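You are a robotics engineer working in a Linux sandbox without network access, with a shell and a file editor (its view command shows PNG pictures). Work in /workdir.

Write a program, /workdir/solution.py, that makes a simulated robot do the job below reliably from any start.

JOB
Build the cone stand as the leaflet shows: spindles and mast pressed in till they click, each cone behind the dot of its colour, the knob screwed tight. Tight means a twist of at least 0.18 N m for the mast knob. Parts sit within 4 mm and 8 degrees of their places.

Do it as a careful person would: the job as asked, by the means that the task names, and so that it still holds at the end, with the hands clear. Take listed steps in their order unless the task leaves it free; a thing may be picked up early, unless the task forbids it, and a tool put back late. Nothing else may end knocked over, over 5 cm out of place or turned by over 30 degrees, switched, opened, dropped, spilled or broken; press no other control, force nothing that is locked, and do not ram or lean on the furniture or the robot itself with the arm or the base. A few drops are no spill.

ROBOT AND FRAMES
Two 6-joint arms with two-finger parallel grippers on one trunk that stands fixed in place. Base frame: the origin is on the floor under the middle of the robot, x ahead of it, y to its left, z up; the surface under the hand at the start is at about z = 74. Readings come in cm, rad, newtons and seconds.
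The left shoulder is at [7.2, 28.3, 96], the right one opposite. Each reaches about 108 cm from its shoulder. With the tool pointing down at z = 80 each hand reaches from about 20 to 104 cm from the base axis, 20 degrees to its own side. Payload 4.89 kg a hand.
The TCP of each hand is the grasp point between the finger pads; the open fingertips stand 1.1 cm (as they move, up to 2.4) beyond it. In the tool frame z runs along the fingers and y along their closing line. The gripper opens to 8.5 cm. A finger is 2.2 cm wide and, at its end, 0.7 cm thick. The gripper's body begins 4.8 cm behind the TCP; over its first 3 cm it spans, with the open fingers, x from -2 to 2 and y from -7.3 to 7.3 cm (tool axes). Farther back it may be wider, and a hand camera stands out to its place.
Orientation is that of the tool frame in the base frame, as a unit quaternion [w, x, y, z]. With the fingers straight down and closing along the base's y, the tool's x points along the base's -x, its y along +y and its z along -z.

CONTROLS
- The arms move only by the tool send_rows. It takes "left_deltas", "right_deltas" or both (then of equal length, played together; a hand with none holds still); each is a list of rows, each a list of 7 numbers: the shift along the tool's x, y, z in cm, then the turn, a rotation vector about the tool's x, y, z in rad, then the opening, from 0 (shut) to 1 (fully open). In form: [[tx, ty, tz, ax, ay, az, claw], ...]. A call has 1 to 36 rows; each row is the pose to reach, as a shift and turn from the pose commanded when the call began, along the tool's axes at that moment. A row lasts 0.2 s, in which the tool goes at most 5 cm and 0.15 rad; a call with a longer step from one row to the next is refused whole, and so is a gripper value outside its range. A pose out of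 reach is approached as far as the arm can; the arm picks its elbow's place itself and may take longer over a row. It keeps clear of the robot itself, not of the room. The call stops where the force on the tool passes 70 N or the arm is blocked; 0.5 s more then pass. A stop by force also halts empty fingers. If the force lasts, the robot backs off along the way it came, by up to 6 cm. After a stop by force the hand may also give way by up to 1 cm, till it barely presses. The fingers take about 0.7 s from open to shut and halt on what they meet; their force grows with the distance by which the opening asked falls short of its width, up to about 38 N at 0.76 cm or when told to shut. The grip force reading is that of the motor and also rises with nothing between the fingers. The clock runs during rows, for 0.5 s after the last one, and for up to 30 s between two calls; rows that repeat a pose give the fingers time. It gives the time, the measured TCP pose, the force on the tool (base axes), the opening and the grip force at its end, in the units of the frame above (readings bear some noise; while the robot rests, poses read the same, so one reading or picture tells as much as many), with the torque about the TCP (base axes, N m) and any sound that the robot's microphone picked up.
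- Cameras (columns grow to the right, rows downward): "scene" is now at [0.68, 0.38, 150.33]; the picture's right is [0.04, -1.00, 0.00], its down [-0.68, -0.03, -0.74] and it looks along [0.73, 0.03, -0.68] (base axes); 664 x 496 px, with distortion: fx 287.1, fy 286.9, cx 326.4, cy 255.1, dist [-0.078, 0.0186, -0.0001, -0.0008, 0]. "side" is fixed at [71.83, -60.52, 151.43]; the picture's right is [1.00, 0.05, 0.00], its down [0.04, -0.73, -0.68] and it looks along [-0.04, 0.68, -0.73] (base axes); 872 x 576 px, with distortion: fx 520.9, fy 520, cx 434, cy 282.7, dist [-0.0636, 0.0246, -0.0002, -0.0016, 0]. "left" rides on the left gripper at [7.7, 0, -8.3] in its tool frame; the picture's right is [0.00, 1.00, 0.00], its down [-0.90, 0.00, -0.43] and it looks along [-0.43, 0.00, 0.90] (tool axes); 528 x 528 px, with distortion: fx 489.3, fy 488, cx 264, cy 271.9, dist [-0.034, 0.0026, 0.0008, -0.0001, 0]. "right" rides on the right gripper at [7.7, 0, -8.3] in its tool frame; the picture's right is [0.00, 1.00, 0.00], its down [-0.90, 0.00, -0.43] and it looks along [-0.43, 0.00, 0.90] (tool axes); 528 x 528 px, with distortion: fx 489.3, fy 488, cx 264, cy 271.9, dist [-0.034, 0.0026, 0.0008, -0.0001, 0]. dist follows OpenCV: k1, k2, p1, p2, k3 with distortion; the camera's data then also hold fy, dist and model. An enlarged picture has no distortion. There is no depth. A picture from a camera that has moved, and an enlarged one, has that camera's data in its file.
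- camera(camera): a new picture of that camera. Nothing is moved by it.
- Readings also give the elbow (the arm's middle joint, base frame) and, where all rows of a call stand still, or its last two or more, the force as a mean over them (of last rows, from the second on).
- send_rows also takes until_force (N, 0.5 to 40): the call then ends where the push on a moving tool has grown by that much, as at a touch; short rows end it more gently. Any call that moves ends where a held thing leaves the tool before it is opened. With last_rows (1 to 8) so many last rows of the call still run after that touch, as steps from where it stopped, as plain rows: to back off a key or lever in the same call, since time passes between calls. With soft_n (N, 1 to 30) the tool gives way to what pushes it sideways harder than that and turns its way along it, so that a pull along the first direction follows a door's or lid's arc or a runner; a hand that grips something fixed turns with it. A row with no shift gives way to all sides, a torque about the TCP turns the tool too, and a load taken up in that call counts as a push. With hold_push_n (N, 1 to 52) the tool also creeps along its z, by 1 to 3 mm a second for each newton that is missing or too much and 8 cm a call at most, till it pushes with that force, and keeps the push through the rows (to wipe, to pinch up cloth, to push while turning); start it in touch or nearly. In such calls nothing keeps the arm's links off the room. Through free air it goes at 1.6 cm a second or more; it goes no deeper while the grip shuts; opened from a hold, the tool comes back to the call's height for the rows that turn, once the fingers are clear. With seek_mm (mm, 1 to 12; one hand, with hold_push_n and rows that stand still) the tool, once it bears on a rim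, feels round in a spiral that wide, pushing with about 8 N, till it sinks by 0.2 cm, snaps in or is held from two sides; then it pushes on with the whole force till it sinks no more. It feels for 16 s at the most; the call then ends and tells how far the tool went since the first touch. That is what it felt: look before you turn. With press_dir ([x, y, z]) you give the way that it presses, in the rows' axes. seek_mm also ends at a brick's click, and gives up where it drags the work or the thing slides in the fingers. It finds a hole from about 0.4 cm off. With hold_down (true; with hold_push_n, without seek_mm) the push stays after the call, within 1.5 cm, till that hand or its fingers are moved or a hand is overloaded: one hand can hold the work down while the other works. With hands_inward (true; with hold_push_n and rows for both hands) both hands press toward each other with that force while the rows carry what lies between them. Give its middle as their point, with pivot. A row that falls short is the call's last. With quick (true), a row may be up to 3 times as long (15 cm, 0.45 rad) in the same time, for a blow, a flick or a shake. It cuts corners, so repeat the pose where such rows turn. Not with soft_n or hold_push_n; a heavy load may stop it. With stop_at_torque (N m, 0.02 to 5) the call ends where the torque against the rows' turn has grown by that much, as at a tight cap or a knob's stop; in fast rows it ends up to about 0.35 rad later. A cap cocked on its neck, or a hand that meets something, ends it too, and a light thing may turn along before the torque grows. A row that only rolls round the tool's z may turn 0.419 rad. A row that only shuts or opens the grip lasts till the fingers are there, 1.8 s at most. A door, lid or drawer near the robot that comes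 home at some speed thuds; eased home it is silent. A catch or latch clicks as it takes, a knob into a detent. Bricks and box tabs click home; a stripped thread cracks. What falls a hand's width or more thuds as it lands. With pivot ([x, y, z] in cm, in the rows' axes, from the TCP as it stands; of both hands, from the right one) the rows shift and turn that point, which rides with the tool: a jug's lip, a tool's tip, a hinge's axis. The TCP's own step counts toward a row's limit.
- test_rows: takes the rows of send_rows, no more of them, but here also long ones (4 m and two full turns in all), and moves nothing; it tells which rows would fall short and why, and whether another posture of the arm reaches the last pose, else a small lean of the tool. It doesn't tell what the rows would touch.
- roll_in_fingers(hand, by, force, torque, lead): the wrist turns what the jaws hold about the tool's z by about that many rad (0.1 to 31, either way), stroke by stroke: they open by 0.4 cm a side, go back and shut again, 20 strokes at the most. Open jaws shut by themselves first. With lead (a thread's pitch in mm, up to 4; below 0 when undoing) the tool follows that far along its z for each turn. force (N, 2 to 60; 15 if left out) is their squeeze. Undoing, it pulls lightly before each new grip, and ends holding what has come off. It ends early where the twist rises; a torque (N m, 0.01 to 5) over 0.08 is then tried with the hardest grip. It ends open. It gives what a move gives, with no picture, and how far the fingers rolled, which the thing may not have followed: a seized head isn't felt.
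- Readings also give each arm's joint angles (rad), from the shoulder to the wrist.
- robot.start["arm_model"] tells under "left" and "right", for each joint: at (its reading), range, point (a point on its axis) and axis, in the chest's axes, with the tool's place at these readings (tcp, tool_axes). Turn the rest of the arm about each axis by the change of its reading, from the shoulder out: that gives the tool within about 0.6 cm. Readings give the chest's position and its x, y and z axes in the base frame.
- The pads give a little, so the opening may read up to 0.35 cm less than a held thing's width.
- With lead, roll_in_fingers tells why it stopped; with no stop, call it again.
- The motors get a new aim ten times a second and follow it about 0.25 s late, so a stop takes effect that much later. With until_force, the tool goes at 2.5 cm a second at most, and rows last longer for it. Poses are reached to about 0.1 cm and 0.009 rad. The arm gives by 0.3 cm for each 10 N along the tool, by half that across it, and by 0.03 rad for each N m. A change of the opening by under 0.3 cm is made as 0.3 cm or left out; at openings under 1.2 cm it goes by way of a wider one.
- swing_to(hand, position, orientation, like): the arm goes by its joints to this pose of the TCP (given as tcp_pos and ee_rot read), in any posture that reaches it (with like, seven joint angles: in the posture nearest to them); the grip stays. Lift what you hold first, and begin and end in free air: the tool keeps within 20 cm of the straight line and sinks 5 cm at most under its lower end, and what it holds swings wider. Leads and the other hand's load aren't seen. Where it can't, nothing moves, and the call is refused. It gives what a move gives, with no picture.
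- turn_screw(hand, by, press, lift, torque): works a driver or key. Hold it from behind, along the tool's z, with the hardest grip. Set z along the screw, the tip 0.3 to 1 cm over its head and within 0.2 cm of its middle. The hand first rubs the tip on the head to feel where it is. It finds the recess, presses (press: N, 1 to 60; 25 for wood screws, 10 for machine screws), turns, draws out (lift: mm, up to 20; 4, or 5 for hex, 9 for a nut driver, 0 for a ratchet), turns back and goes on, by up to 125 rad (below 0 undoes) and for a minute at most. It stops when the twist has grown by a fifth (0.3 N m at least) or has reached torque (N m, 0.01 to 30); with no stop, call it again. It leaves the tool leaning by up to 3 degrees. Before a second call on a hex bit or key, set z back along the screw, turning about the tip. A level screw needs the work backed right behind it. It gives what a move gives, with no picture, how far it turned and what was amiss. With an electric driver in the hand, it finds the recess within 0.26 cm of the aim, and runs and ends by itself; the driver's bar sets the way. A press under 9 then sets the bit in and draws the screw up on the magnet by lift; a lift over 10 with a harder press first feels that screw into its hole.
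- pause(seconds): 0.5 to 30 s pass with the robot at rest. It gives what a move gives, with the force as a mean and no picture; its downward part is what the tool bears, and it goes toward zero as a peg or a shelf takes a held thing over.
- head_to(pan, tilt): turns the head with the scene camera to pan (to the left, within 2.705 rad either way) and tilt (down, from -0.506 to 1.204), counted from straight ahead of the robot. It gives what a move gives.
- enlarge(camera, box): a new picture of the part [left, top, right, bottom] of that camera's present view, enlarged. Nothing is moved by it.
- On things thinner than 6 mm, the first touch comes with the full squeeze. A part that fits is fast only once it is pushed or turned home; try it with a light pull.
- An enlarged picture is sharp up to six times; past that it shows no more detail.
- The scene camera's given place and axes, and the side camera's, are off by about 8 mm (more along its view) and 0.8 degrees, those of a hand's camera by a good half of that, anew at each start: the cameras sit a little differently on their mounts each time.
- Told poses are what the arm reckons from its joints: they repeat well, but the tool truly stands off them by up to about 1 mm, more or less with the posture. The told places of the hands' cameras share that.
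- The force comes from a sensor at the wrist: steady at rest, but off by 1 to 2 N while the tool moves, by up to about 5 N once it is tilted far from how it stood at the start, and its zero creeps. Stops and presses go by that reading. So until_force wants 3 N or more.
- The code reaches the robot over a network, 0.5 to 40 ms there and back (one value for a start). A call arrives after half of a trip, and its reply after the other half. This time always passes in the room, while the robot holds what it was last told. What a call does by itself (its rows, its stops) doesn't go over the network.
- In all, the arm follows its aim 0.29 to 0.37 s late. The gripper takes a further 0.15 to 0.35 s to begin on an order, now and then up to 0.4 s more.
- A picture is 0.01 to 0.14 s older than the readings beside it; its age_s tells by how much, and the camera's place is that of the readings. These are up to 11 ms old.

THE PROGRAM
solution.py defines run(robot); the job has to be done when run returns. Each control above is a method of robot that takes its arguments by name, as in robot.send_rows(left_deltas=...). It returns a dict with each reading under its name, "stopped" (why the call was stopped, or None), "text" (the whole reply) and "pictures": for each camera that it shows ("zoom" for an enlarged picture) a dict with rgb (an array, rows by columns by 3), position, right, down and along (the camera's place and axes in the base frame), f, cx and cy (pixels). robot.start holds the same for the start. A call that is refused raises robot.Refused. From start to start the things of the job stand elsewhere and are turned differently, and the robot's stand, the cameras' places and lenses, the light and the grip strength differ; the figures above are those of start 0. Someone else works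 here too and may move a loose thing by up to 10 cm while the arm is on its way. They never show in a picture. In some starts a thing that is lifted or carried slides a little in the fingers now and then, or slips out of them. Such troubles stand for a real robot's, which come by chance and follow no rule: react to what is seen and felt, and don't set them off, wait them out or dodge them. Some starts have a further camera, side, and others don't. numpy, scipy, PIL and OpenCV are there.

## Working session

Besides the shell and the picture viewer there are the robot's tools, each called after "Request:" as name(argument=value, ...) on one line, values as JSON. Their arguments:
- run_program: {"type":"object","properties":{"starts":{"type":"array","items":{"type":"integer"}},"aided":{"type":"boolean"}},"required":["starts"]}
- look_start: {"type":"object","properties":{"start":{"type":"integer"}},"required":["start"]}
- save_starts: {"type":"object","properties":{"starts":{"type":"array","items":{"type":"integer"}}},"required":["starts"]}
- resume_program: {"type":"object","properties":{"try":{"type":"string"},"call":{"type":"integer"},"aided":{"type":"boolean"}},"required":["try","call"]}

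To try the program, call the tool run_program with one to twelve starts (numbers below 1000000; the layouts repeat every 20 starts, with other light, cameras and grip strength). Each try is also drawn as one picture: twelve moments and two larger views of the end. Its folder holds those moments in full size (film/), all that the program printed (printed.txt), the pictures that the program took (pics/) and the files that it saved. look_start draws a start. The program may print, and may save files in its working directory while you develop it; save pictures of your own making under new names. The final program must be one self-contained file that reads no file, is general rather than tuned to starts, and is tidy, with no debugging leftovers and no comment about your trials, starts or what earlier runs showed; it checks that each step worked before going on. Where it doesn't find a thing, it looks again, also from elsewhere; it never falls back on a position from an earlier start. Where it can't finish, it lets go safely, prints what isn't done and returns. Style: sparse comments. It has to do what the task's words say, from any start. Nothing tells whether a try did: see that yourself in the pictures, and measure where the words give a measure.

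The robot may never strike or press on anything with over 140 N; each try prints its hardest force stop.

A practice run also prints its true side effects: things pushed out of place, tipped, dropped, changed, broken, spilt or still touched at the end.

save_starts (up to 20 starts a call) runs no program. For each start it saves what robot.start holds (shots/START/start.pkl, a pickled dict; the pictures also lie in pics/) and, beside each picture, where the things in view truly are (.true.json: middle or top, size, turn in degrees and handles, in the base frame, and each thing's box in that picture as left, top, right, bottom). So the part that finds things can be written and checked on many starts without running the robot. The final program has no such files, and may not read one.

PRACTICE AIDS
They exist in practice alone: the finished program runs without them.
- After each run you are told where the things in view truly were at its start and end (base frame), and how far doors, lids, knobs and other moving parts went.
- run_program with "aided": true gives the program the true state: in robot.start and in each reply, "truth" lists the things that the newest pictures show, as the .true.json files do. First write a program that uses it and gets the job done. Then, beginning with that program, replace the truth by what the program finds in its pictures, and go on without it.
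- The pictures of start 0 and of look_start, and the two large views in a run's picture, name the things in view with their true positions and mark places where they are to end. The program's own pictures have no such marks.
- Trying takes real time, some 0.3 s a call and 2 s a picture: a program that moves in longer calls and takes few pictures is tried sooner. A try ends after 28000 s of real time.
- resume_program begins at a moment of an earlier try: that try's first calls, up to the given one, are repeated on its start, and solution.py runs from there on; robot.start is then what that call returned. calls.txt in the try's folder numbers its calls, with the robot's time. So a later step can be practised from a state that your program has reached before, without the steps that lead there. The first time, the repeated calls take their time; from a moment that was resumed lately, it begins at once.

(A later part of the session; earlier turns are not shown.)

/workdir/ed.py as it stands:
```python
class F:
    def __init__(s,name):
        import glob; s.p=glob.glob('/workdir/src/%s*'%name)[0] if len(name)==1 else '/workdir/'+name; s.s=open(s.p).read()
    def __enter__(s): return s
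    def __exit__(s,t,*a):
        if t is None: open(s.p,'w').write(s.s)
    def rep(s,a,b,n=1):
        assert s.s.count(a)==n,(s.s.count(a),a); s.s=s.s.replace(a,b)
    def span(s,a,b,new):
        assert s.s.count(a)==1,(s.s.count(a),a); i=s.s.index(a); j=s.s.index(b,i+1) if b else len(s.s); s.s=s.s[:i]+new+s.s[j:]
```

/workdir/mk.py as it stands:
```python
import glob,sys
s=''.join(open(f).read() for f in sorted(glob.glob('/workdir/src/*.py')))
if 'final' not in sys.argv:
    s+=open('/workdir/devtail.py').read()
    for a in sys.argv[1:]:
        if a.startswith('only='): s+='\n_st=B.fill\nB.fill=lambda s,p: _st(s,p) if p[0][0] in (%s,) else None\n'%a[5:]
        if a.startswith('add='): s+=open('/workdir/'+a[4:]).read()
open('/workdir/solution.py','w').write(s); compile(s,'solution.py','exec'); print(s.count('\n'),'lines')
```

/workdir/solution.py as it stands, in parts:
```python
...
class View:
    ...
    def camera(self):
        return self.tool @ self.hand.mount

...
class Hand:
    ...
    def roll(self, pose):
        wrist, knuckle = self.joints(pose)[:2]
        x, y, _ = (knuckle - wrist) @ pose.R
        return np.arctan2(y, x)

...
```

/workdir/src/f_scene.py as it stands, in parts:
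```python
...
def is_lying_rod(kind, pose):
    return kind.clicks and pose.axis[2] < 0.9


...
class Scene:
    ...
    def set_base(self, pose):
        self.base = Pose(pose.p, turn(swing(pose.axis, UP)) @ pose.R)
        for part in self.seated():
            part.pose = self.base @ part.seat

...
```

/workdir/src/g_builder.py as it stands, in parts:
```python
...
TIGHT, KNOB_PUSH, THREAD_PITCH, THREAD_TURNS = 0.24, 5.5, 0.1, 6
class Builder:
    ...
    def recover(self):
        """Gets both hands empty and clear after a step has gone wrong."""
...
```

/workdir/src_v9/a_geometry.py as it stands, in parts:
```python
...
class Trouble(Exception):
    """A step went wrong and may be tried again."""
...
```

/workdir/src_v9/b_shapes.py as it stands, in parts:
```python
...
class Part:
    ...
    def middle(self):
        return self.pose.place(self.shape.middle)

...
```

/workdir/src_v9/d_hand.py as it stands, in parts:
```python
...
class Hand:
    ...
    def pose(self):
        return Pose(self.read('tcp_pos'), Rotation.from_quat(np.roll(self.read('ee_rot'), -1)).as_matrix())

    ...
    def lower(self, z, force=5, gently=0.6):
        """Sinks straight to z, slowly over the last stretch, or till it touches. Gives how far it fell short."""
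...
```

```bash
cd /workdir && cat src/c_vision.py | sed -n 150,299p; cat src/f_scene.py
```

```text
            points, normals, share = view.outline(shape, pose, others)
            if len(points) >= 12 and share >= seen:
                pixels, local = view.project(points), pose.local(points)
                moved = view.project(np.array([other.place(local) for other in nudged]))
                rows[view] = normals, ((moved - pixels) * normals).sum(-1).T * 100, *view.peaks(pixels, normals)
        if not rows:
            return Sighting(guess)
        views = list(rows)
        normals, slopes, offsets, strengths = (np.vstack(column) for column in zip(*rows.values()))
        step = np.zeros(6)
        for _ in range(6):
            pull = strengths * np.exp(-0.5 * ((offsets - (slopes @ step)[:, None]) / width) ** 2)
            total = pull.sum(1) + 1e-9
            weighted = slopes.T * total / (total + 0.15) / max(width, 1.5) ** 2
            target = (pull * offsets).sum(1) / total
            step = np.linalg.solve(weighted @ slopes + np.eye(6), weighted @ target - state)
        state = state + step
    found, cuts = pull.max(1), np.cumsum([len(row[0]) for row in rows.values()])[:-1]
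    matches = [(match.mean(), (match @ weights / weights.sum(0)).min())
               for match, weights in zip(np.split(found, cuts), np.split(by_direction(normals), cuts))]
    return Sighting(posed(state), matches, (found - 0.2).sum())


def square_grid(half, step):
    ticks = np.arange(-int(half / step), int(half / step) + 1) * step
    return np.stack(np.meshgrid(ticks, ticks, 0), -1).reshape(-1, 3)


def agreement(directions, pixels, normals):
    """For each set of pixels, how well the picture's edges there lie across the normals."""
    (nx, ny), weights = normals.T, by_direction(normals)
    edges = sample(directions, pixels).reshape(len(pixels), -1)
    scores = edges * np.c_[nx * nx - ny * ny, 2 * nx * ny].ravel() @ np.repeat(weights / weights.sum(0), 2, 0)
    return (scores.mean(1) + scores.min(1)) / 2


def shortlist(shape, view, colour, stances, tiles, shifts):
    """The stances on the tiles, the most promising first: by their colour and, for a lying rod, by edges along it."""
    trend = view.directions(5) if shape in (SPINDLE.shape, MAST.shape) and stances[0].axis[2] < 0.9 else None
    spots, ranked = tiles[:, None, None] + shifts[:, None], []
    for stance in stances if len(tiles) else ():
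        body, surround = (view.project(spots + stance.place(points)) for points in (shape.core, shape.halo))
        inside = sample(colour, body).mean(-1)
        ranks = inside - 0.6 * sample(colour, surround).mean(-1)
        if trend is not None:
            x, y = unit(view.project(tiles + stance.p + stance.axis) - view.project(tiles + stance.p)).T
            ranks += (sample(trend, body).mean(-2) * np.c_[y * y - x * x, -2 * x * y][:, None]).sum(-1)
        ranks = np.where(inside > 0.35, ranks, 0).max(1)
        ranked += [(rank, stance.shifted(tile)) for rank, tile in zip(ranks, tiles) if rank > 0]
    return [pose for _, pose in sorted(ranked, key=first, reverse=True)]


def search(shape, view, stances, centre, radius, known=(), barred=None, count=10):
    """The poses that look most like the shape: one of the stances, its body shifted to within radius of centre."""
    coarse, free = 2.5 if shape is BASE else 1, view.past_fingers(known)
    colour = cv2.GaussianBlur(view.mask(shape.colour_at(stances[0])) * free, (0, 0), 1)
    known_outlines = cv2.morphologyEx(free, cv2.MORPH_GRADIENT, np.ones((8, 8))) == 0.5
    directions = view.directions(coarse) * ~known_outlines[..., None]
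    stances = [stance.shifted(-stance.place(shape.core.mean(0)) * FLAT) for stance in stances]

    tile = min(radius, 2)
    tiles = square_grid(radius + tile - 0.01, 2 * tile) + centre * FLAT
    middles = tiles + stances[0].place(shape.core.mean(0))
    pixels, scales = view.project(middles), view.focal[0] / norm(middles - view.camera.p)
    to_colour = sample(cv2.distanceTransform(np.uint8(colour < 0.5), cv2.DIST_L2, 3), pixels) / scales
    shown = (np.abs(pixels / view.size - 0.5) < 0.55).all(1) & (to_colour < 4)
    tiles = tiles[shown & (barred[cells(tiles)] < 6) if barred is not None else shown]
    promising = shortlist(shape, view, colour, stances, tiles, square_grid(tile, min(0.5 * coarse, 1)))

    hits = []
    for pose in promising[:150 if shape is BASE else 500]:
        points, normals, share = view.outline(shape, pose)
        if len(points) < 20 or share < 0.4:
            continue
        every = len(points) // 80 + 1
        points, normals = np.vstack([points[::every], pose.place(shape.core)]), normals[::every]
        shifts = square_grid(tile, max(0.07, 1.5 * coarse * norm(points.mean(0) - view.camera.p) / view.focal[0]))
        pixels = view.project(points)
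        slopes = np.array([view.project(points + axis) - pixels for axis in np.eye(3)]).reshape(3, -1)
        edge, body = np.split(pixels + (shifts @ slopes).reshape(len(shifts), -1, 2), [len(normals)], 1)
        score = agreement(directions, edge, normals) * share * np.sqrt(sample(colour, body).mean(1))
        if barred is not None:
            score *= barred[cells(pose.place(shape.middle) + shifts)] == 0
        hits.append((score.max(), pose.shifted(shifts[score.argmax()])))

    best = []
    for score, pose in sorted(hits, key=first, reverse=True):
        rivals = sum(norm(pose.place(shape.middle) - other.place(shape.middle)) < 1.5 for other in best)
        if score > 0.08 and len(best) < count and rivals < (1 if len(stances) == 1 else 3):
            best.append(pose)
    return best


def triangulate(shape, pose, seen_in, views, others):
    """Shifts and tips a pose in the ways that one view cannot tell apart, till it suits the other views."""
    middle = pose.place(shape.middle)
    ray = unit(middle - seen_in.camera.p)
    across = unit(np.cross(ray, seen_in.camera.R[:, 0]))
    tips = square_grid(0.45, min(0.3 / shape.radius, 0.1))[:, :2] @ [across, np.cross(ray, across)]
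    changes = np.array([np.r_[depth * ray, tip] for depth in np.arange(-3.5, 2, 0.25) for tip in tips])
    scores = -0.1 * norm(changes[:, 3:])
    for view in views:
        points, normals, share = view.outline(shape, pose, others)
        if view is not seen_in and share > 0.3:
            points, normals = (rows[::len(rows) // 60 + 1] for rows in (points, normals))
            pixels = view.project(points)
            moves = [*np.eye(3)[:, None], *np.cross(np.eye(3)[:, None], points - middle)]
            slopes = np.array([view.project(points + 0.01 * move) - pixels for move in moves]).reshape(6, -1) * 100
            scores += agreement(view.directions(1.5), pixels + (changes @ slopes).reshape(len(changes), -1, 2), normals)
    shift, tip = changes[scores.argmax()].reshape(2, 3)
    return pose.turned(tip, middle).shifted(shift)


def follow_slide(shape, pose, pivot, view):
    """Finds a part that is held at pivot, where it may have slid up or down in the fingers, or swung between them.

    One view tells little along its own direction, so the plainest kind of slide that fits is taken."""
    across = view.tool.R[:, 1]
    frame = np.c_[np.cross(across, -UP), across, -UP]

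    def score(sighting):
        return (sighting.match + sighting.worst) / 2

    def best_fit(drops, swings, leeway):
        leeway = [0.04, 0.08, leeway[0], 0.008, leeway[1], 0.005]
        return max((fit(shape, pose.turned(angle * across, pivot).raised(-drop), [view], leeway, frame=frame,
                        pivot=pivot - drop * UP) for drop in drops for angle in swings), key=score)

    drops, swings = np.arange(-2, 4) * 0.4, np.arange(-4, 5) * 0.08
    best = best_fit([0], [0], (0.06, 0.004))
    for sighting, gain in (best_fit(drops, [0], (0.3, 0.004)), 0.06), (best_fit([0], swings, (0.08, 0.04)), 0.08):
        best = sighting if score(sighting) > score(best) + gain else best
    if score(best) < 0.28:
        both = best_fit(drops, 1.5 * swings, (0.3, 0.06))
        best = both if score(both) > score(best) + 0.15 else best
    return best


def overlap(shape, pose, view):
    """How well the shape's silhouette covers one patch of its colour: their intersection over their union."""
    free = view.past_fingers([(shape, pose)])
    mask = cv2.morphologyEx(np.uint8(view.mask(shape.colour_at(pose)) * (free > 0)), cv2.MORPH_OPEN, np.ones((3, 3)))
    patches, body = cv2.connectedComponents(mask)[1], free == 0.5
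    patch = patches == 1 + np.bincount(patches[body], minlength=2)[1:].argmax()
    return (patch & body).sum() / max((patch | body).sum(), 1)


def tint(shape, pose, view):
    """The share of the shape's body that has its colour."""
    return sample(view.mask(shape.colour_at(pose)), view.project(pose.place(shape.core))).mean()


# What is where

LIKELY, SURE = 0.29, 0.37


def slack(kind, pose, shift, height, lean=0.001):
    free_to_turn = kind.sides < 24 or abs(pose.axis[2]) < 0.9
    return [shift, shift, height, lean, lean, 0.1 if free_to_turn else 0.001]


def is_lying_rod(kind, pose):
    return kind.clicks and pose.axis[2] < 0.9


def quality(kind, sighting):
    """How surely a sighting is the part. The ends of a lying rod show little, so its sides count too."""
    return (sighting.match + sighting.worst) / 2 - 0.04 if is_lying_rod(kind, sighting.pose) else sighting.worst


def measure(kind, guesses, views, others, shift, height, tipped=None, **options):
    """Fits a part to the views, and lets it lean, from the pose tipped if given, where that matches clearly better."""
    sightings = []
    for shape in [kind.shape] + [MAST_IN_STAND] * int(kind is MAST and guesses[0].axis[2] > 0.9):
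        best = max((fit(shape, guess, views, slack(kind, guess, shift, height), others, **options)
                    for guess in guesses), key=lambda sighting: sighting.match)
        guess = tipped or best.pose
        leaning = fit(shape, guess, views, slack(kind, guess, shift, height + 0.1, 0.2), others, **options)
        gain = leaning.match + leaning.worst - best.match - best.worst
        sightings.append(leaning if gain > (0.1 if tipped else 0.2) else best)
    return max(sightings, key=lambda sighting: sighting.worst)


def find_ends(kind, sighting, views, others):
    """Tries a lying rod slid along its length and turned end for end, since its sides alone do not tell."""
    both_ways = sighting.pose, sighting.pose @ Pose(kind.length * UP, pitch(np.pi))
    guesses = [pose @ Pose(step * UP) for pose in both_ways for step in np.linspace(-1, 1, 7) * kind.length / 6]
    best = max((fit(kind.shape, guess, views, slack(kind, guess, 0.3, 0.2, 0.02), others, widths=WIDE, seen=0.45)
                for guess in guesses), key=lambda other: other.evidence)
    return best if best.evidence > sighting.evidence + 3 else sighting


def topples(shape, pose, relief):
    skin = pose.place(shape.skin)
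    gaps = relief.gaps(skin, 0.75)
    support = skin[gaps < max(gaps.min(), 0) + 0.7] - pose.place(shape.middle)
    return (support @ circle(1, 0, 12).T).max(0).min() < -0.25


class Scene:
    def __init__(self):
        self.parts = [Part(kind) for kind, count in KIT.items() for _ in range(count)]
        self.base, self.table, self.stands, self.doubtful_spots, self.first_views = None, None, [], [], []

    def loose(self, kind=None):
        return [part for part in self.parts
                if part.seat is None and part.pose is not None and kind in (None, part.kind)]

    def missing(self, kind):
        return [part for part in self.parts if part.kind is kind and part.pose is None]

    def seated_on(self, pose):
        return [part for part in self.seated() if norm((part.pose.p - pose.p) * FLAT) < 1]

    def bodies(self, but=()):
        placed = [(part.shape, part.pose) for part in self.parts if part.pose is not None and part not in but]
        return [(BASE, self.base), *placed]

    def relief(self, but=(), floor=0.):
        return Relief(self.table.heights(floor), self.bodies(but) + self.stands)

    def relief_round(self, part):
        return self.relief([part, *self.seated_on(part.pose)], part.span[0])

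    def set_base(self, pose):
        self.base = Pose(pose.p, turn(swing(pose.axis, UP)) @ pose.R)
        for part in self.seated():
            part.pose = self.base @ part.seat

    def seated(self, kinds=KIT):
        return [part for part in self.parts if part.seat is not None and part.kind in kinds]

    def stand(self, parts):
        return Group([(BASE, Pose())] + [(part.shape, part.seat) for part in parts])

    def find_base(self, views, centre, radius, others=()):
        stances = [turned.raised(self.table.z if self.table else TABLE_MIDDLE[2]) for turned in turns(72)]
        stand = self.stand(self.seated())
        for view in views:
            sightings = [fit(stand, pose, [view], [0.5, 0.5, 0.7, 0.002, 0.002, 0.05], others, widths=WIDE, seen=0.4)
                         for pose in search(BASE, view, stances, centre, radius)]
            best = max(sightings, key=lambda sighting: sighting.match, default=None)
            if best and best.match > (0.38 if self.seated() else 0.48):
                self.set_base(best.pose)
                return True
        return False

    def track_base(self, view, carried=()):
        """Measures the stand anew, by the parts that have no play, and gives its pose as this view shows it."""
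        fixed = self.seated([SPINDLE, MAST, GUIDE])
        stand, others, best = self.stand(fixed), [*self.bodies(but=fixed)[1:], *carried], None
        for shift in sorted(square_grid(0.6, 0.6), key=norm):
            sighting = fit(stand, self.base.shifted(shift), [view], [0.4, 0.4, 0.1, 0.002, 0.002, 0.02], others,
                           widths=WIDE, seen=0.05)
            best = sighting if best is None or sighting.match > best.match else best
            if best.match > 0.48:
                break
        if best.match < 0.25:
            raise BaseMoved('the base is not where it was')
        self.set_base(best.pose)
        return best.pose

    def doubts(self, point):
        return sum(norm(point - spot) < 1.5 for spot in self.doubtful_spots)

    def doubt(self, part):
        self.doubtful_spots.append(part.middle)
        part.lose(part.middle)

    def has_twin(self, kind, pose, but=None):
        """Whether this is a part that is known already."""
        middle, apart = pose.place(kind.shape.middle), max(1.7, kind.width / 2)
        return any(norm(part.middle - middle) < (apart if part.seat is None else 2.6)
                   for part in self.loose(kind) + self.seated([kind]) if part is not but)

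    def could_rest(self, kind, pose, relief):
        """Whether a part would be borne there, without being in another thing."""
        skin, core = pose.place(kind.shape.skin), pose.place(kind.shape.core)
        inside = np.any([shape.contains(other.local(core), -0.1) for shape, other in self.bodies()], 0)
        return (skin[:, 2].min() > self.table.z - 0.6 and relief.clearance(skin, 0.75) < 2.4 and inside.mean() < 0.3
                and self.table.barred[cells(pose.place(kind.shape.middle))] < 2 and not self.has_twin(kind, pose))

    def grounded(self, kind, pose):
        """Lays a square rod on a face, and raises a standing part that was measured as sunk into what bears it."""
        if kind is MAST and abs(pose.axis[2]) < 0.9:
            x, y, _ = UP @ pose.R
            return pose @ Pose(R=spin(wrap(4 * np.arctan2(y, x)) / 4))
        on_base = BASE.contains(self.base.local(pose.at_height(self.table.z + 1).p[None]), 0)[0]
        sunk = self.table.z + on_base * PLATE - pose.place(kind.shape.skin)[:, 2].min()
        return pose.raised(sunk) if abs(pose.axis[2]) > 0.99 and 0 < sunk < 0.6 else pose

    def handicap(self, kind, sighting, views, relief):
        """Counts against a find that one view alone shows, that has misled before, or that would topple.

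        Any long edge looks like a lying rod: it counts whether the edge is new, and whether the colour stands out."""
        shape, pose = kind.shape, sighting.pose
        handicap = 0.05 * (len(sighting.matches) < 2) + 0.07 * self.doubts(pose.place(shape.middle))
        if abs(pose.axis[2]) < 0.99:
            stands_out = sorted(overlap(shape, pose, view) for view in views)[-2]
            handicap += 0.14 * (stands_out < 0.4 and topples(shape, pose, relief))
            if is_lying_rod(kind, pose):
                old = fit(shape, pose, self.first_views, slack(kind, pose, 0.1, 0.1), widths=(1.5, 0.8), seen=0.5)
                handicap += max(old.match - 0.18, 0) - 0.25 * max(stands_out - 0.3, 0)
        return handicap

    def find(self, kind, views, centre, radius, floors, tilts, more_views=()):
        """Gives poses to the parts of this kind that have none, as far as the pictures show them."""
        missing, shape, others, relief, found = self.missing(kind), kind.shape, self.bodies(), self.relief(), []
        known, all_views = [other.place(body.middle) for body, other in others], [*views, *more_views]

        def best_finds(least):
            kept = []
            for score, pose in sorted(found, key=first, reverse=True):
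                middle = pose.place(shape.middle)
                if score > least and all(norm(middle - other.place(shape.middle)) > kind.width + 0.5 for other in kept):
                    kept.append(pose)
            return kept[:len(missing)]

        for floor, tilt, view in itertools.product(floors, tilts, views):
            if len(best_finds(SURE)) == len(missing):
                break
            taken = np.array(known + [pose.place(shape.middle) for pose in best_finds(SURE)])
            stances = kind.stances(self.table.z + floor, tilt)
            look = MAST_IN_STAND if kind is MAST and tilt == 0 else shape
            for pose in search(look, view, stances, centre, radius, others, self.table.barred):
                if norm(taken - pose.place(shape.middle)).min() < 1.2:
                    continue
                rough = fit(look, pose, [view], slack(kind, pose, 0.7, 1), others, seen=0.4)
                edges = quality(kind, rough)
                if edges < 0.15 or tint(shape, rough.pose, view) < np.clip(0.65 - edges, 0.1, 0.4):
                    continue
                tipped = None if more_views else triangulate(shape, rough.pose, view, views, others)
                fine = measure(kind, [rough.pose], all_views, others, 0.7, 1, tipped, widths=WIDE, seen=0.45)
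                if is_lying_rod(kind, fine.pose) and fine.match > 0.25:
                    fine = find_ends(kind, fine, all_views, others)
                if self.could_rest(kind, fine.pose, relief):
                    handicap = self.handicap(kind, fine, views, relief) + 0.03 * (tilt > 0)
                    found.append(((edges + 2 * quality(kind, fine)) / 3 - handicap, fine.pose))
        for part, pose in zip(missing, best_finds(LIKELY)):
            part.pose, part.views = self.grounded(kind, pose), views if is_lying_rod(kind, pose) else []
        for part, pose in zip(missing, best_finds(0.2)):
            part.last_seen = pose.place(shape.middle) if part.last_seen is None else part.last_seen

    def look_for(self, kind, views, centre, thoroughly=True):
        """Looks for parts that rest on the table, else for ones that lean or lie higher. Tells whether it found any."""
        lacking = len(self.missing(kind))
        self.find(kind, views, centre, 22, [0.6, PLATE], [0, *kind.rests])
        if thoroughly and len(self.missing(kind)) == lacking:
            floors = [0.6, CONE_TOP, PLATE + SHOULDER] if kind in (MAST, GUIDE, KNOB) else [0.6, 4]
            self.find(kind, views, centre, 16, floors, [0, *kind.rests, 0.4, 0.8, 1.2, 1.5])
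        return len(self.missing(kind)) < lacking

    def take_stock(self, views, close_views):
        self.table = Table(views + close_views, self.base)
        for kind in KIT:
            on_left = kind in (PAD, SPINDLE, HOLDER)
            self.find(kind, views[::-1] if on_left else views, TABLE_MIDDLE, 60, [1.7 if kind is PAD else 0.6],
                      [0] if kind is MAST else [0, *kind.rests], close_views)

    def note_supports(self):
        """Infers the stands and the trays' heights from the parts on them."""
        for part in self.loose():
            floor = part.span[0] - self.table.z
            if part.kind in STANDS and part.upright and floor > (2 if part.kind is PAD else 0.4):
                self.stands.append((STANDS[part.kind], part.pose))
        self.table.mark_thin([part.middle for part in self.loose() if part.kind not in (PAD, SPINDLE, HOLDER)
                              and abs(part.span[0] - self.table.z - THIN_TRAY) < 0.4])

    def review(self, views):
        """Follows loose parts that these views show to have been moved."""
        for part in self.loose():
            old, kind = part.pose, part.kind
            sighting = fit(part.shape, old, views, slack(kind, old, 0.3, 0.3), self.bodies(but=[part]), seen=0.6)
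            if len(sighting.matches) == len(views) and quality(kind, sighting) < 0.2 and not self.missing(kind):
                part.pose = None
                part.disturbed = self.look_for(kind, views, old.p)
                part.pose = part.pose or old

    def examine(self, part, views):
        """Measures a loose part's pose from close by, as far as the views can show it."""
        kind, shape, old, others = part.kind, part.shape, part.pose, self.bodies(but=[part])
        views = [view for view in views if view.outline(shape, old, others)[2] > 0.25]
        if not views:
            return
        body, fallen = old.place(shape.core.mean(0)), abs(old.axis[2]) < 0.95
        guesses = [old] + (search(shape, views[0], [old], body, 2, count=1) if len(views) == 1 else [])
        if fallen and not kind.clicks:
            twists = np.outer([-0.2, 0.2], unit(np.cross(old.axis, UP)))
            guesses += [guesses[-1].turned(twist, guesses[-1].place(shape.middle)) for twist in twists]
        best = measure(kind, guesses, part.views + views, others, 0.3, 0.3, widths=(6, 3, 1.5, 0.8))
        likeness = quality(kind, best) + 0.25 * fallen * overlap(shape, best.pose, views[0])
        off_colour = tint(shape, best.pose, views[0]) < 0.25 and best.match < 0.5
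        if likeness < LIKELY - 0.03 or best.matches[-1] < 0.2 or off_colour or self.has_twin(kind, best.pose, but=part):
            self.doubt(part)
            raise Trouble(f'the {kind.name} is not where it was')
        part.pose = self.grounded(kind, best.pose)
        if norm(rotvec(part.pose.R @ old.R.T)) > 0.6:
            raise Trouble(f'the {kind.name} is turned otherwise than it seemed')

    def resting_places(self, kind):
        """Lists of poses on the bare mat in front of the base: standing if the part can, else lying or leaning."""
        relief = self.relief()
        crowded = cv2.dilate(np.uint8(relief.layers[..., -1] > self.table.z + 0.1), disc(3))
        spots = self.table.points[::16, ::16][crowded[::16, ::16] == 0]
        spots = spots[np.argsort(norm(spots - self.base.p + [22, 0, 0]))][:12:2]
        for tilt in [*kind.rests[:1], 1.1] if kind.clicks else [0, *kind.rests]:
            rests = [heading @ kind.resting(tilt) @ side for heading in turns(12)
                     for side in turns(2 if tilt and kind.sides > 1 else 1)]
            for spot in spots:
                goals = [rest.shifted(spot) for rest in rests]
                if goals := [goal for goal in goals if relief.clearance(goal.place(kind.shape.skin), 1.5) > -0.05]:
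                    yield goals
```

```bash
cd /workdir && cat x_probe.py; echo ------; cat x_cfg.py x_rep.py; echo -----; sed -n 55,70p runs/034_start100/calls.txt | cut -c1-250; ls runs | tail -20; cat runs/036*/log.txt | cut -c1-260
```

```text
import numpy as np
from scipy.spatial.transform import Rotation
np.set_printoptions(precision=2, suppress=True, linewidth=200)
def show(tag, r):
    R = Rotation.from_quat(np.roll(r['left_ee_rot'], -1)).as_matrix()
    print(tag, r['left_tcp_pos'], 'axis', R[:, 2], 'y', R[:, 1], 'F', r['left_wrist_force'], 'w', r['left_gripper_width'], r['stopped'])
    return R
def spindles(r):
    print([(t['centre'], t['tilt'], t['yaw'], t['foot_top_z']) for t in r.get('truth') or [] if t['name'] == 'spindle' and t['tilt'] > 5])
def run(robot):
    R = show('down', robot.start); w = robot.start['left_gripper_width'] / 8.5
    spindles(robot.camera(camera='left'))
    show('shut', robot.send_rows(left_deltas=[[0] * 7]))
    spindles(robot.camera(camera='left'))
    show('wait', robot.send_rows(left_deltas=[[0] * 7] * 3))
    up = np.array([0, 0, 1.]) @ R
    show('up', robot.send_rows(left_deltas=[[*map(float, up * h), 0, 0, 0, 0] for h in (1, 2, 3, 3)]))
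    spindles(robot.camera(camera='left'))
------

CAP = 1700
SEED = 3
COUNTS = {'mast': 3}
SKIP = ['thread guide', 'knob']

# ---- repeated forced drops (development only)
class Redo(Exception): pass
RNG, STATE = [None], dict(in_bring=False, at=None)
_go, _bring = Hand.go, B.bring_in
def bring_in(s, hand, seats):
    name = 'cone' if hand.load.kind.name.endswith(' cone') else hand.load.kind.name
    if RNG[0] is None: RNG[0] = np.random.default_rng(int(1000 * hand.mat_tone[2]) + SEED)
    due = COUNTS.get(name, 0) > 0 and (name not in ('spindle', 'felt pad', 'cone holder', 'cone') or RNG[0].random() < .6)
    STATE.update(in_bring=due, name=name, early=RNG[0].random() < .2)
    try: return _bring(s, hand, seats)
    finally: STATE['in_bring'] = False
B.bring_in = bring_in
def go(h, goal):
    if h.load and STATE['in_bring'] and (STATE['early'] or norm((goal.p - h.pose.p) * FLAT) > 3):
        STATE['in_bring'] = False; COUNTS[STATE['name']] -= 1
        poses = h.path(h.pose, goal)[:30]; k = int(RNG[0].uniform(.3 if STATE['early'] else 0, 1) * len(poses)) + 1
        o = h.opening; back = h.pose.inverse(); steps = [back @ q for q in poses[:k + 1] + poses[:k + 1][-1:] * 2]
        rows = [[*s.p, *rotvec(s.R), (o if i < k - 3 else min(h.width + 1.5, 8.5)) / 8.5] for i, s in enumerate(steps)]
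        h.reply = h.robot.send_rows(**{h.side + '_deltas': [list(map(float, r)) for r in rows]})
        h.opening = min(h.grip.width + 1.5, 8.5); h.send(np.zeros((2, 6))); h.set_opening(o)
        log('DROP', STATE['name'], pp(h.pose @ h.hold)); raise Redo()
    return _go(h, goal)
Hand.go = go
_fill = B.fill
def fill(s, places):
    if places[0][0].name in SKIP: return
    while True:
        try: return _fill(s, places)
        except Redo: s.recover()
        except GiveUp as e: log('==== GAVE UP', e); raise
B.fill = fill
-----
55 113.6 s camera
56 116.5 s send_rows
57 116.5 s camera
58 139.5 s send_rows
59 141.0 s send_rows
60 141.0 s camera
61 145.2 s send_rows
62 145.2 s camera
63 146.5 s send_rows
64 148.8 s send_rows
65 150.3 s send_rows
66 151.7 s send_rows
67 152.9 s send_rows
68 152.9 s camera
69 154.7 s send_rows
70 156.3 s send_rows
031_start73
032_start62
032_start63
032_start65
032_start69
032_start71
032_start73
033_start17
033_start19
033_start56
033_start73
034_start100
034_start101
034_start102
034_start103
034_start104
034_start105
035_start100
035_start104
036_start100cat: 'runs/036*/log.txt': No such file or directory
```

```bash
cd /workdir && cat runs/036_start100/printed.txt; cat > x_probe2.py <<'E'
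import numpy as np
from scipy.spatial.transform import Rotation
np.set_printoptions(precision=2, suppress=True, linewidth=200)
def show(tag, r):
    R = Rotation.from_quat(np.roll(r['left_ee_rot'], -1)).as_matrix()
    print(tag, r['left_tcp_pos'], 'axis', R[:, 2], 'y', R[:, 1], 'F', r['left_wrist_force'], 'w', r['left_gripper_width'], r['left_grasp_force'], r['stopped'])
    return R
def spindles(r):
    print([(t['centre'], t['tilt'], t['yaw'], t['foot_top_z']) for t in r.get('truth') or [] if t['name'] == 'spindle' and t['tilt'] > 5])
def run(robot):
    R = show('down', robot.start); w = robot.start['left_gripper_width'] / 8.5
    up = np.array([0, 0, 1.]) @ R
    show('touch', robot.send_rows(left_deltas=[[*map(float, -up * h), 0, 0, 0, w] for h in np.arange(1, 9) * 0.07], until_force=3))
    show('shut', robot.send_rows(left_deltas=[[0] * 7]))
    spindles(robot.camera(camera='left'))
    show('up', robot.send_rows(left_deltas=[[*map(float, up * h), 0, 0, 0, 0] for h in (1, 2, 3, 3)]))
    spindles(robot.camera(camera='left'))
    show('up', robot.send_rows(left_deltas=[[*map(float, up * h), 0, 0, 0, 0] for h in (3, 6, 9, 9)]))
    spindles(robot.camera(camera='left'))
E
cp x_probe2.py solution.py
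```

```text
down [75.37, 6.9, 78.36] axis [ 0.19  0.41 -0.89] y [ 0.91 -0.41  0.01] F [-1.4, 0.6, -0.1] w 2.93 None
[([76.7, 9.8, 76.2], 90, -24.0, [75.4, 77.0])]
shut [75.37, 6.9, 78.36] axis [ 0.19  0.41 -0.89] y [ 0.91 -0.41  0.01] F [-1.7, 0.5, 0.2] w 1.2 None
[([76.7, 9.8, 76.2], 90, -24.0, [75.4, 77.1])]
wait [75.37, 6.9, 78.36] axis [ 0.19  0.41 -0.89] y [ 0.91 -0.41  0.01] F [-1.4, 0.5, -0.1] w 1.2 None
up [75.36, 6.88, 81.38] axis [ 0.19  0.41 -0.89] y [ 0.91 -0.41  0.01] F [-1.5, 0.8, -0.7] w 0.0 stopped in row 4 (left hand): the held thing left the tool; the commanded pose is now the measured one
[([76.6, 9.4, 76.2], 90, -23.0, [75.4, 77.1])]
```

Request:
resume_program(try="034_start100", call=64, aided=true)

```text
start 100: the program ran to its end; ended at 155 s after 7 calls; force stops 0; side effects: stand spindle1 is still touched; picture: runs/037_start100/film.png
truly, at the start (base frame, cm): cone stand base middle [78.7, 5.8, 76.8], turned -102.0 degrees; felt pad middle [70.6, 26.5, 76.8], turned -93.0 degrees; cone holder middle [63.3, 33.1, 75.5], turned 1.0 degrees; felt pad middle [79.1, 26.0, 76.8], turned -93.0 degrees; cone holder middle [79.6, 34.0, 77.2], turned -93.0 degrees; felt pad middle [87.6, 25.5, 76.8], turned -93.0 degrees; cone holder middle [92.4, 0.5, 75.5], turned 61.0 degrees; embroidery cone middle [77.5, -12.7, 79.0], turned -88.0 degrees; embroidery cone middle [86.3, -12.3, 79.0], turned -88.0 degrees; embroidery cone middle [68.7, -13.0, 79.0], turned -88.0 degrees; thread guide middle [78.1, -28.3, 75.9], turned 2.0 degrees; spindle middle [71.5, 40.3, 78.6], turned -93.0 degrees; spindle middle [80.0, 39.8, 78.6], turned -93.0 degrees; spindle middle [88.4, 39.3, 78.6], turned -93.0 degrees; square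 mast middle [87.8, -19.6, 83.8], turned -88.0 degrees; mast knob middle [68.9, -22.3, 75.6], turned -88.0 degrees
truly, at the end (base frame, cm): cone stand base middle [78.7, 5.8, 76.8], turned -102.0 degrees; felt pad middle [70.6, 26.5, 76.8], turned -93.0 degrees; cone holder middle [63.3, 33.1, 75.5], turned 1.0 degrees; felt pad middle [79.1, 26.0, 76.8], turned -93.0 degrees; cone holder middle [79.6, 34.0, 77.2], turned -93.0 degrees; felt pad middle [87.6, 25.5, 76.8], turned -93.0 degrees; cone holder middle [92.4, 0.5, 75.5], turned 61.0 degrees; embroidery cone middle [77.5, -12.7, 79.0], turned -88.0 degrees; embroidery cone middle [86.3, -12.3, 79.0], turned -88.0 degrees; embroidery cone middle [68.7, -13.0, 79.0], turned -88.0 degrees; thread guide middle [78.1, -28.3, 75.9], turned 2.0 degrees; spindle middle [71.5, 40.3, 78.6], turned -93.0 degrees; spindle middle [76.7, 9.7, 88.1], turned -24.0 degrees; spindle middle [88.4, 39.3, 78.6], turned -93.0 degrees; square mast middle [87.8, -19.6, 83.8], turned -88.0 degrees; mast knob middle [68.9, -22.3, 75.6], turned -88.0 degrees
down [75.37, 6.9, 78.36] axis [ 0.19  0.41 -0.89] y [ 0.91 -0.41  0.01] F [-1.4, 0.6, -0.1] w 2.93 0.1 None
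touch [75.37, 6.89, 78.16] axis [ 0.19  0.41 -0.89] y [ 0.91 -0.41  0.01] F [-1.6, 1.1, 0.6] w 2.93 0.2 stopped in row 7 (left hand): the force on the tool changed by as much as was asked; the commanded pose now lies on the row's line, as far along as the tool got
shut [75.34, 6.88, 78.21] axis [ 0.19  0.41 -0.89] y [ 0.91 -0.41  0.01] F [-2.6, 1.3, 1.2] w 1.2 25.8 None
[([76.7, 9.8, 76.2], 90, -24.0, [75.4, 77.1])]
up [75.35, 6.87, 81.11] axis [ 0.19  0.41 -0.89] y [ 0.91 -0.41  0.01] F [-1.7, 0.6, -0.7] w 1.2 25.7 None
[([76.7, 9.8, 79.1], 90, -24.0, [78.3, 80.0])]
up [75.33, 6.78, 90.14] axis [ 0.19  0.41 -0.89] y [ 0.91 -0.41  0.01] F [-1.9, 0.5, -0.8] w 1.2 25.3 None
[([76.7, 9.7, 88.1], 90, -24.0, [87.3, 89.0])]
```

```bash
cd /workdir && cat > /tmp/e1.py <<'E'
from ed import F
with F('g') as f:
    f.rep("""            raise Trouble(f'the fingers met something beside the {kind.name}')
        if kind.squeeze:""", """            raise Trouble(f'the fingers met something beside the {kind.name}')
        if is_lying_rod(kind, part.pose):  # Only fingers that touch the ground reach under its middle.
            hand.lower(hand.pose.p[2] - 0.4, force=3)
        if kind.squeeze:""")
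    f.rep("""            except Trouble as trouble:
                self.recover()
                if isinstance""", """            except Trouble as trouble:
                print(f'Trying again, since {trouble}.')
                self.recover()
                if isinstance""")
    f.rep("""            to_go -= max(turned, 2 * (twist < TIGHT))
""", """            to_go -= max(turned, 2 * (twist < TIGHT))
        print(f'The knob is tight at {twist:.2f} N m.')
""")
    f.rep("""        part.seat = seat
        self.scene.set_base(self.scene.base)
""", """        part.seat = seat
        self.scene.set_base(self.scene.base)
""")
E
PYTHONPATH=/workdir python3 /tmp/e1.py && cat > x_cfg.py <<'E'

CAP = 1300
SEED = 11
COUNTS = {'spindle': 3}
SKIP = ['felt pad', 'cone holder', 'red cone', 'yellow cone', 'blue cone', 'mast', 'thread guide', 'knob']
E
cat x_cfg.py x_rep.py > x_all.py; python3 mk.py add=x_all.py; diff -r src src_v9
```

```text
1934 lines
diff -r src/g_builder.py src_v9/g_builder.py
175,176d174
<         if is_lying_rod(kind, part.pose):  # Only fingers that touch the ground reach under its middle.
<             hand.lower(hand.pose.p[2] - 0.4, force=3)
406d403
<         print(f'The knob is tight at {twist:.2f} N m.')
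487d483
<                 print(f'Trying again, since {trouble}.')
```

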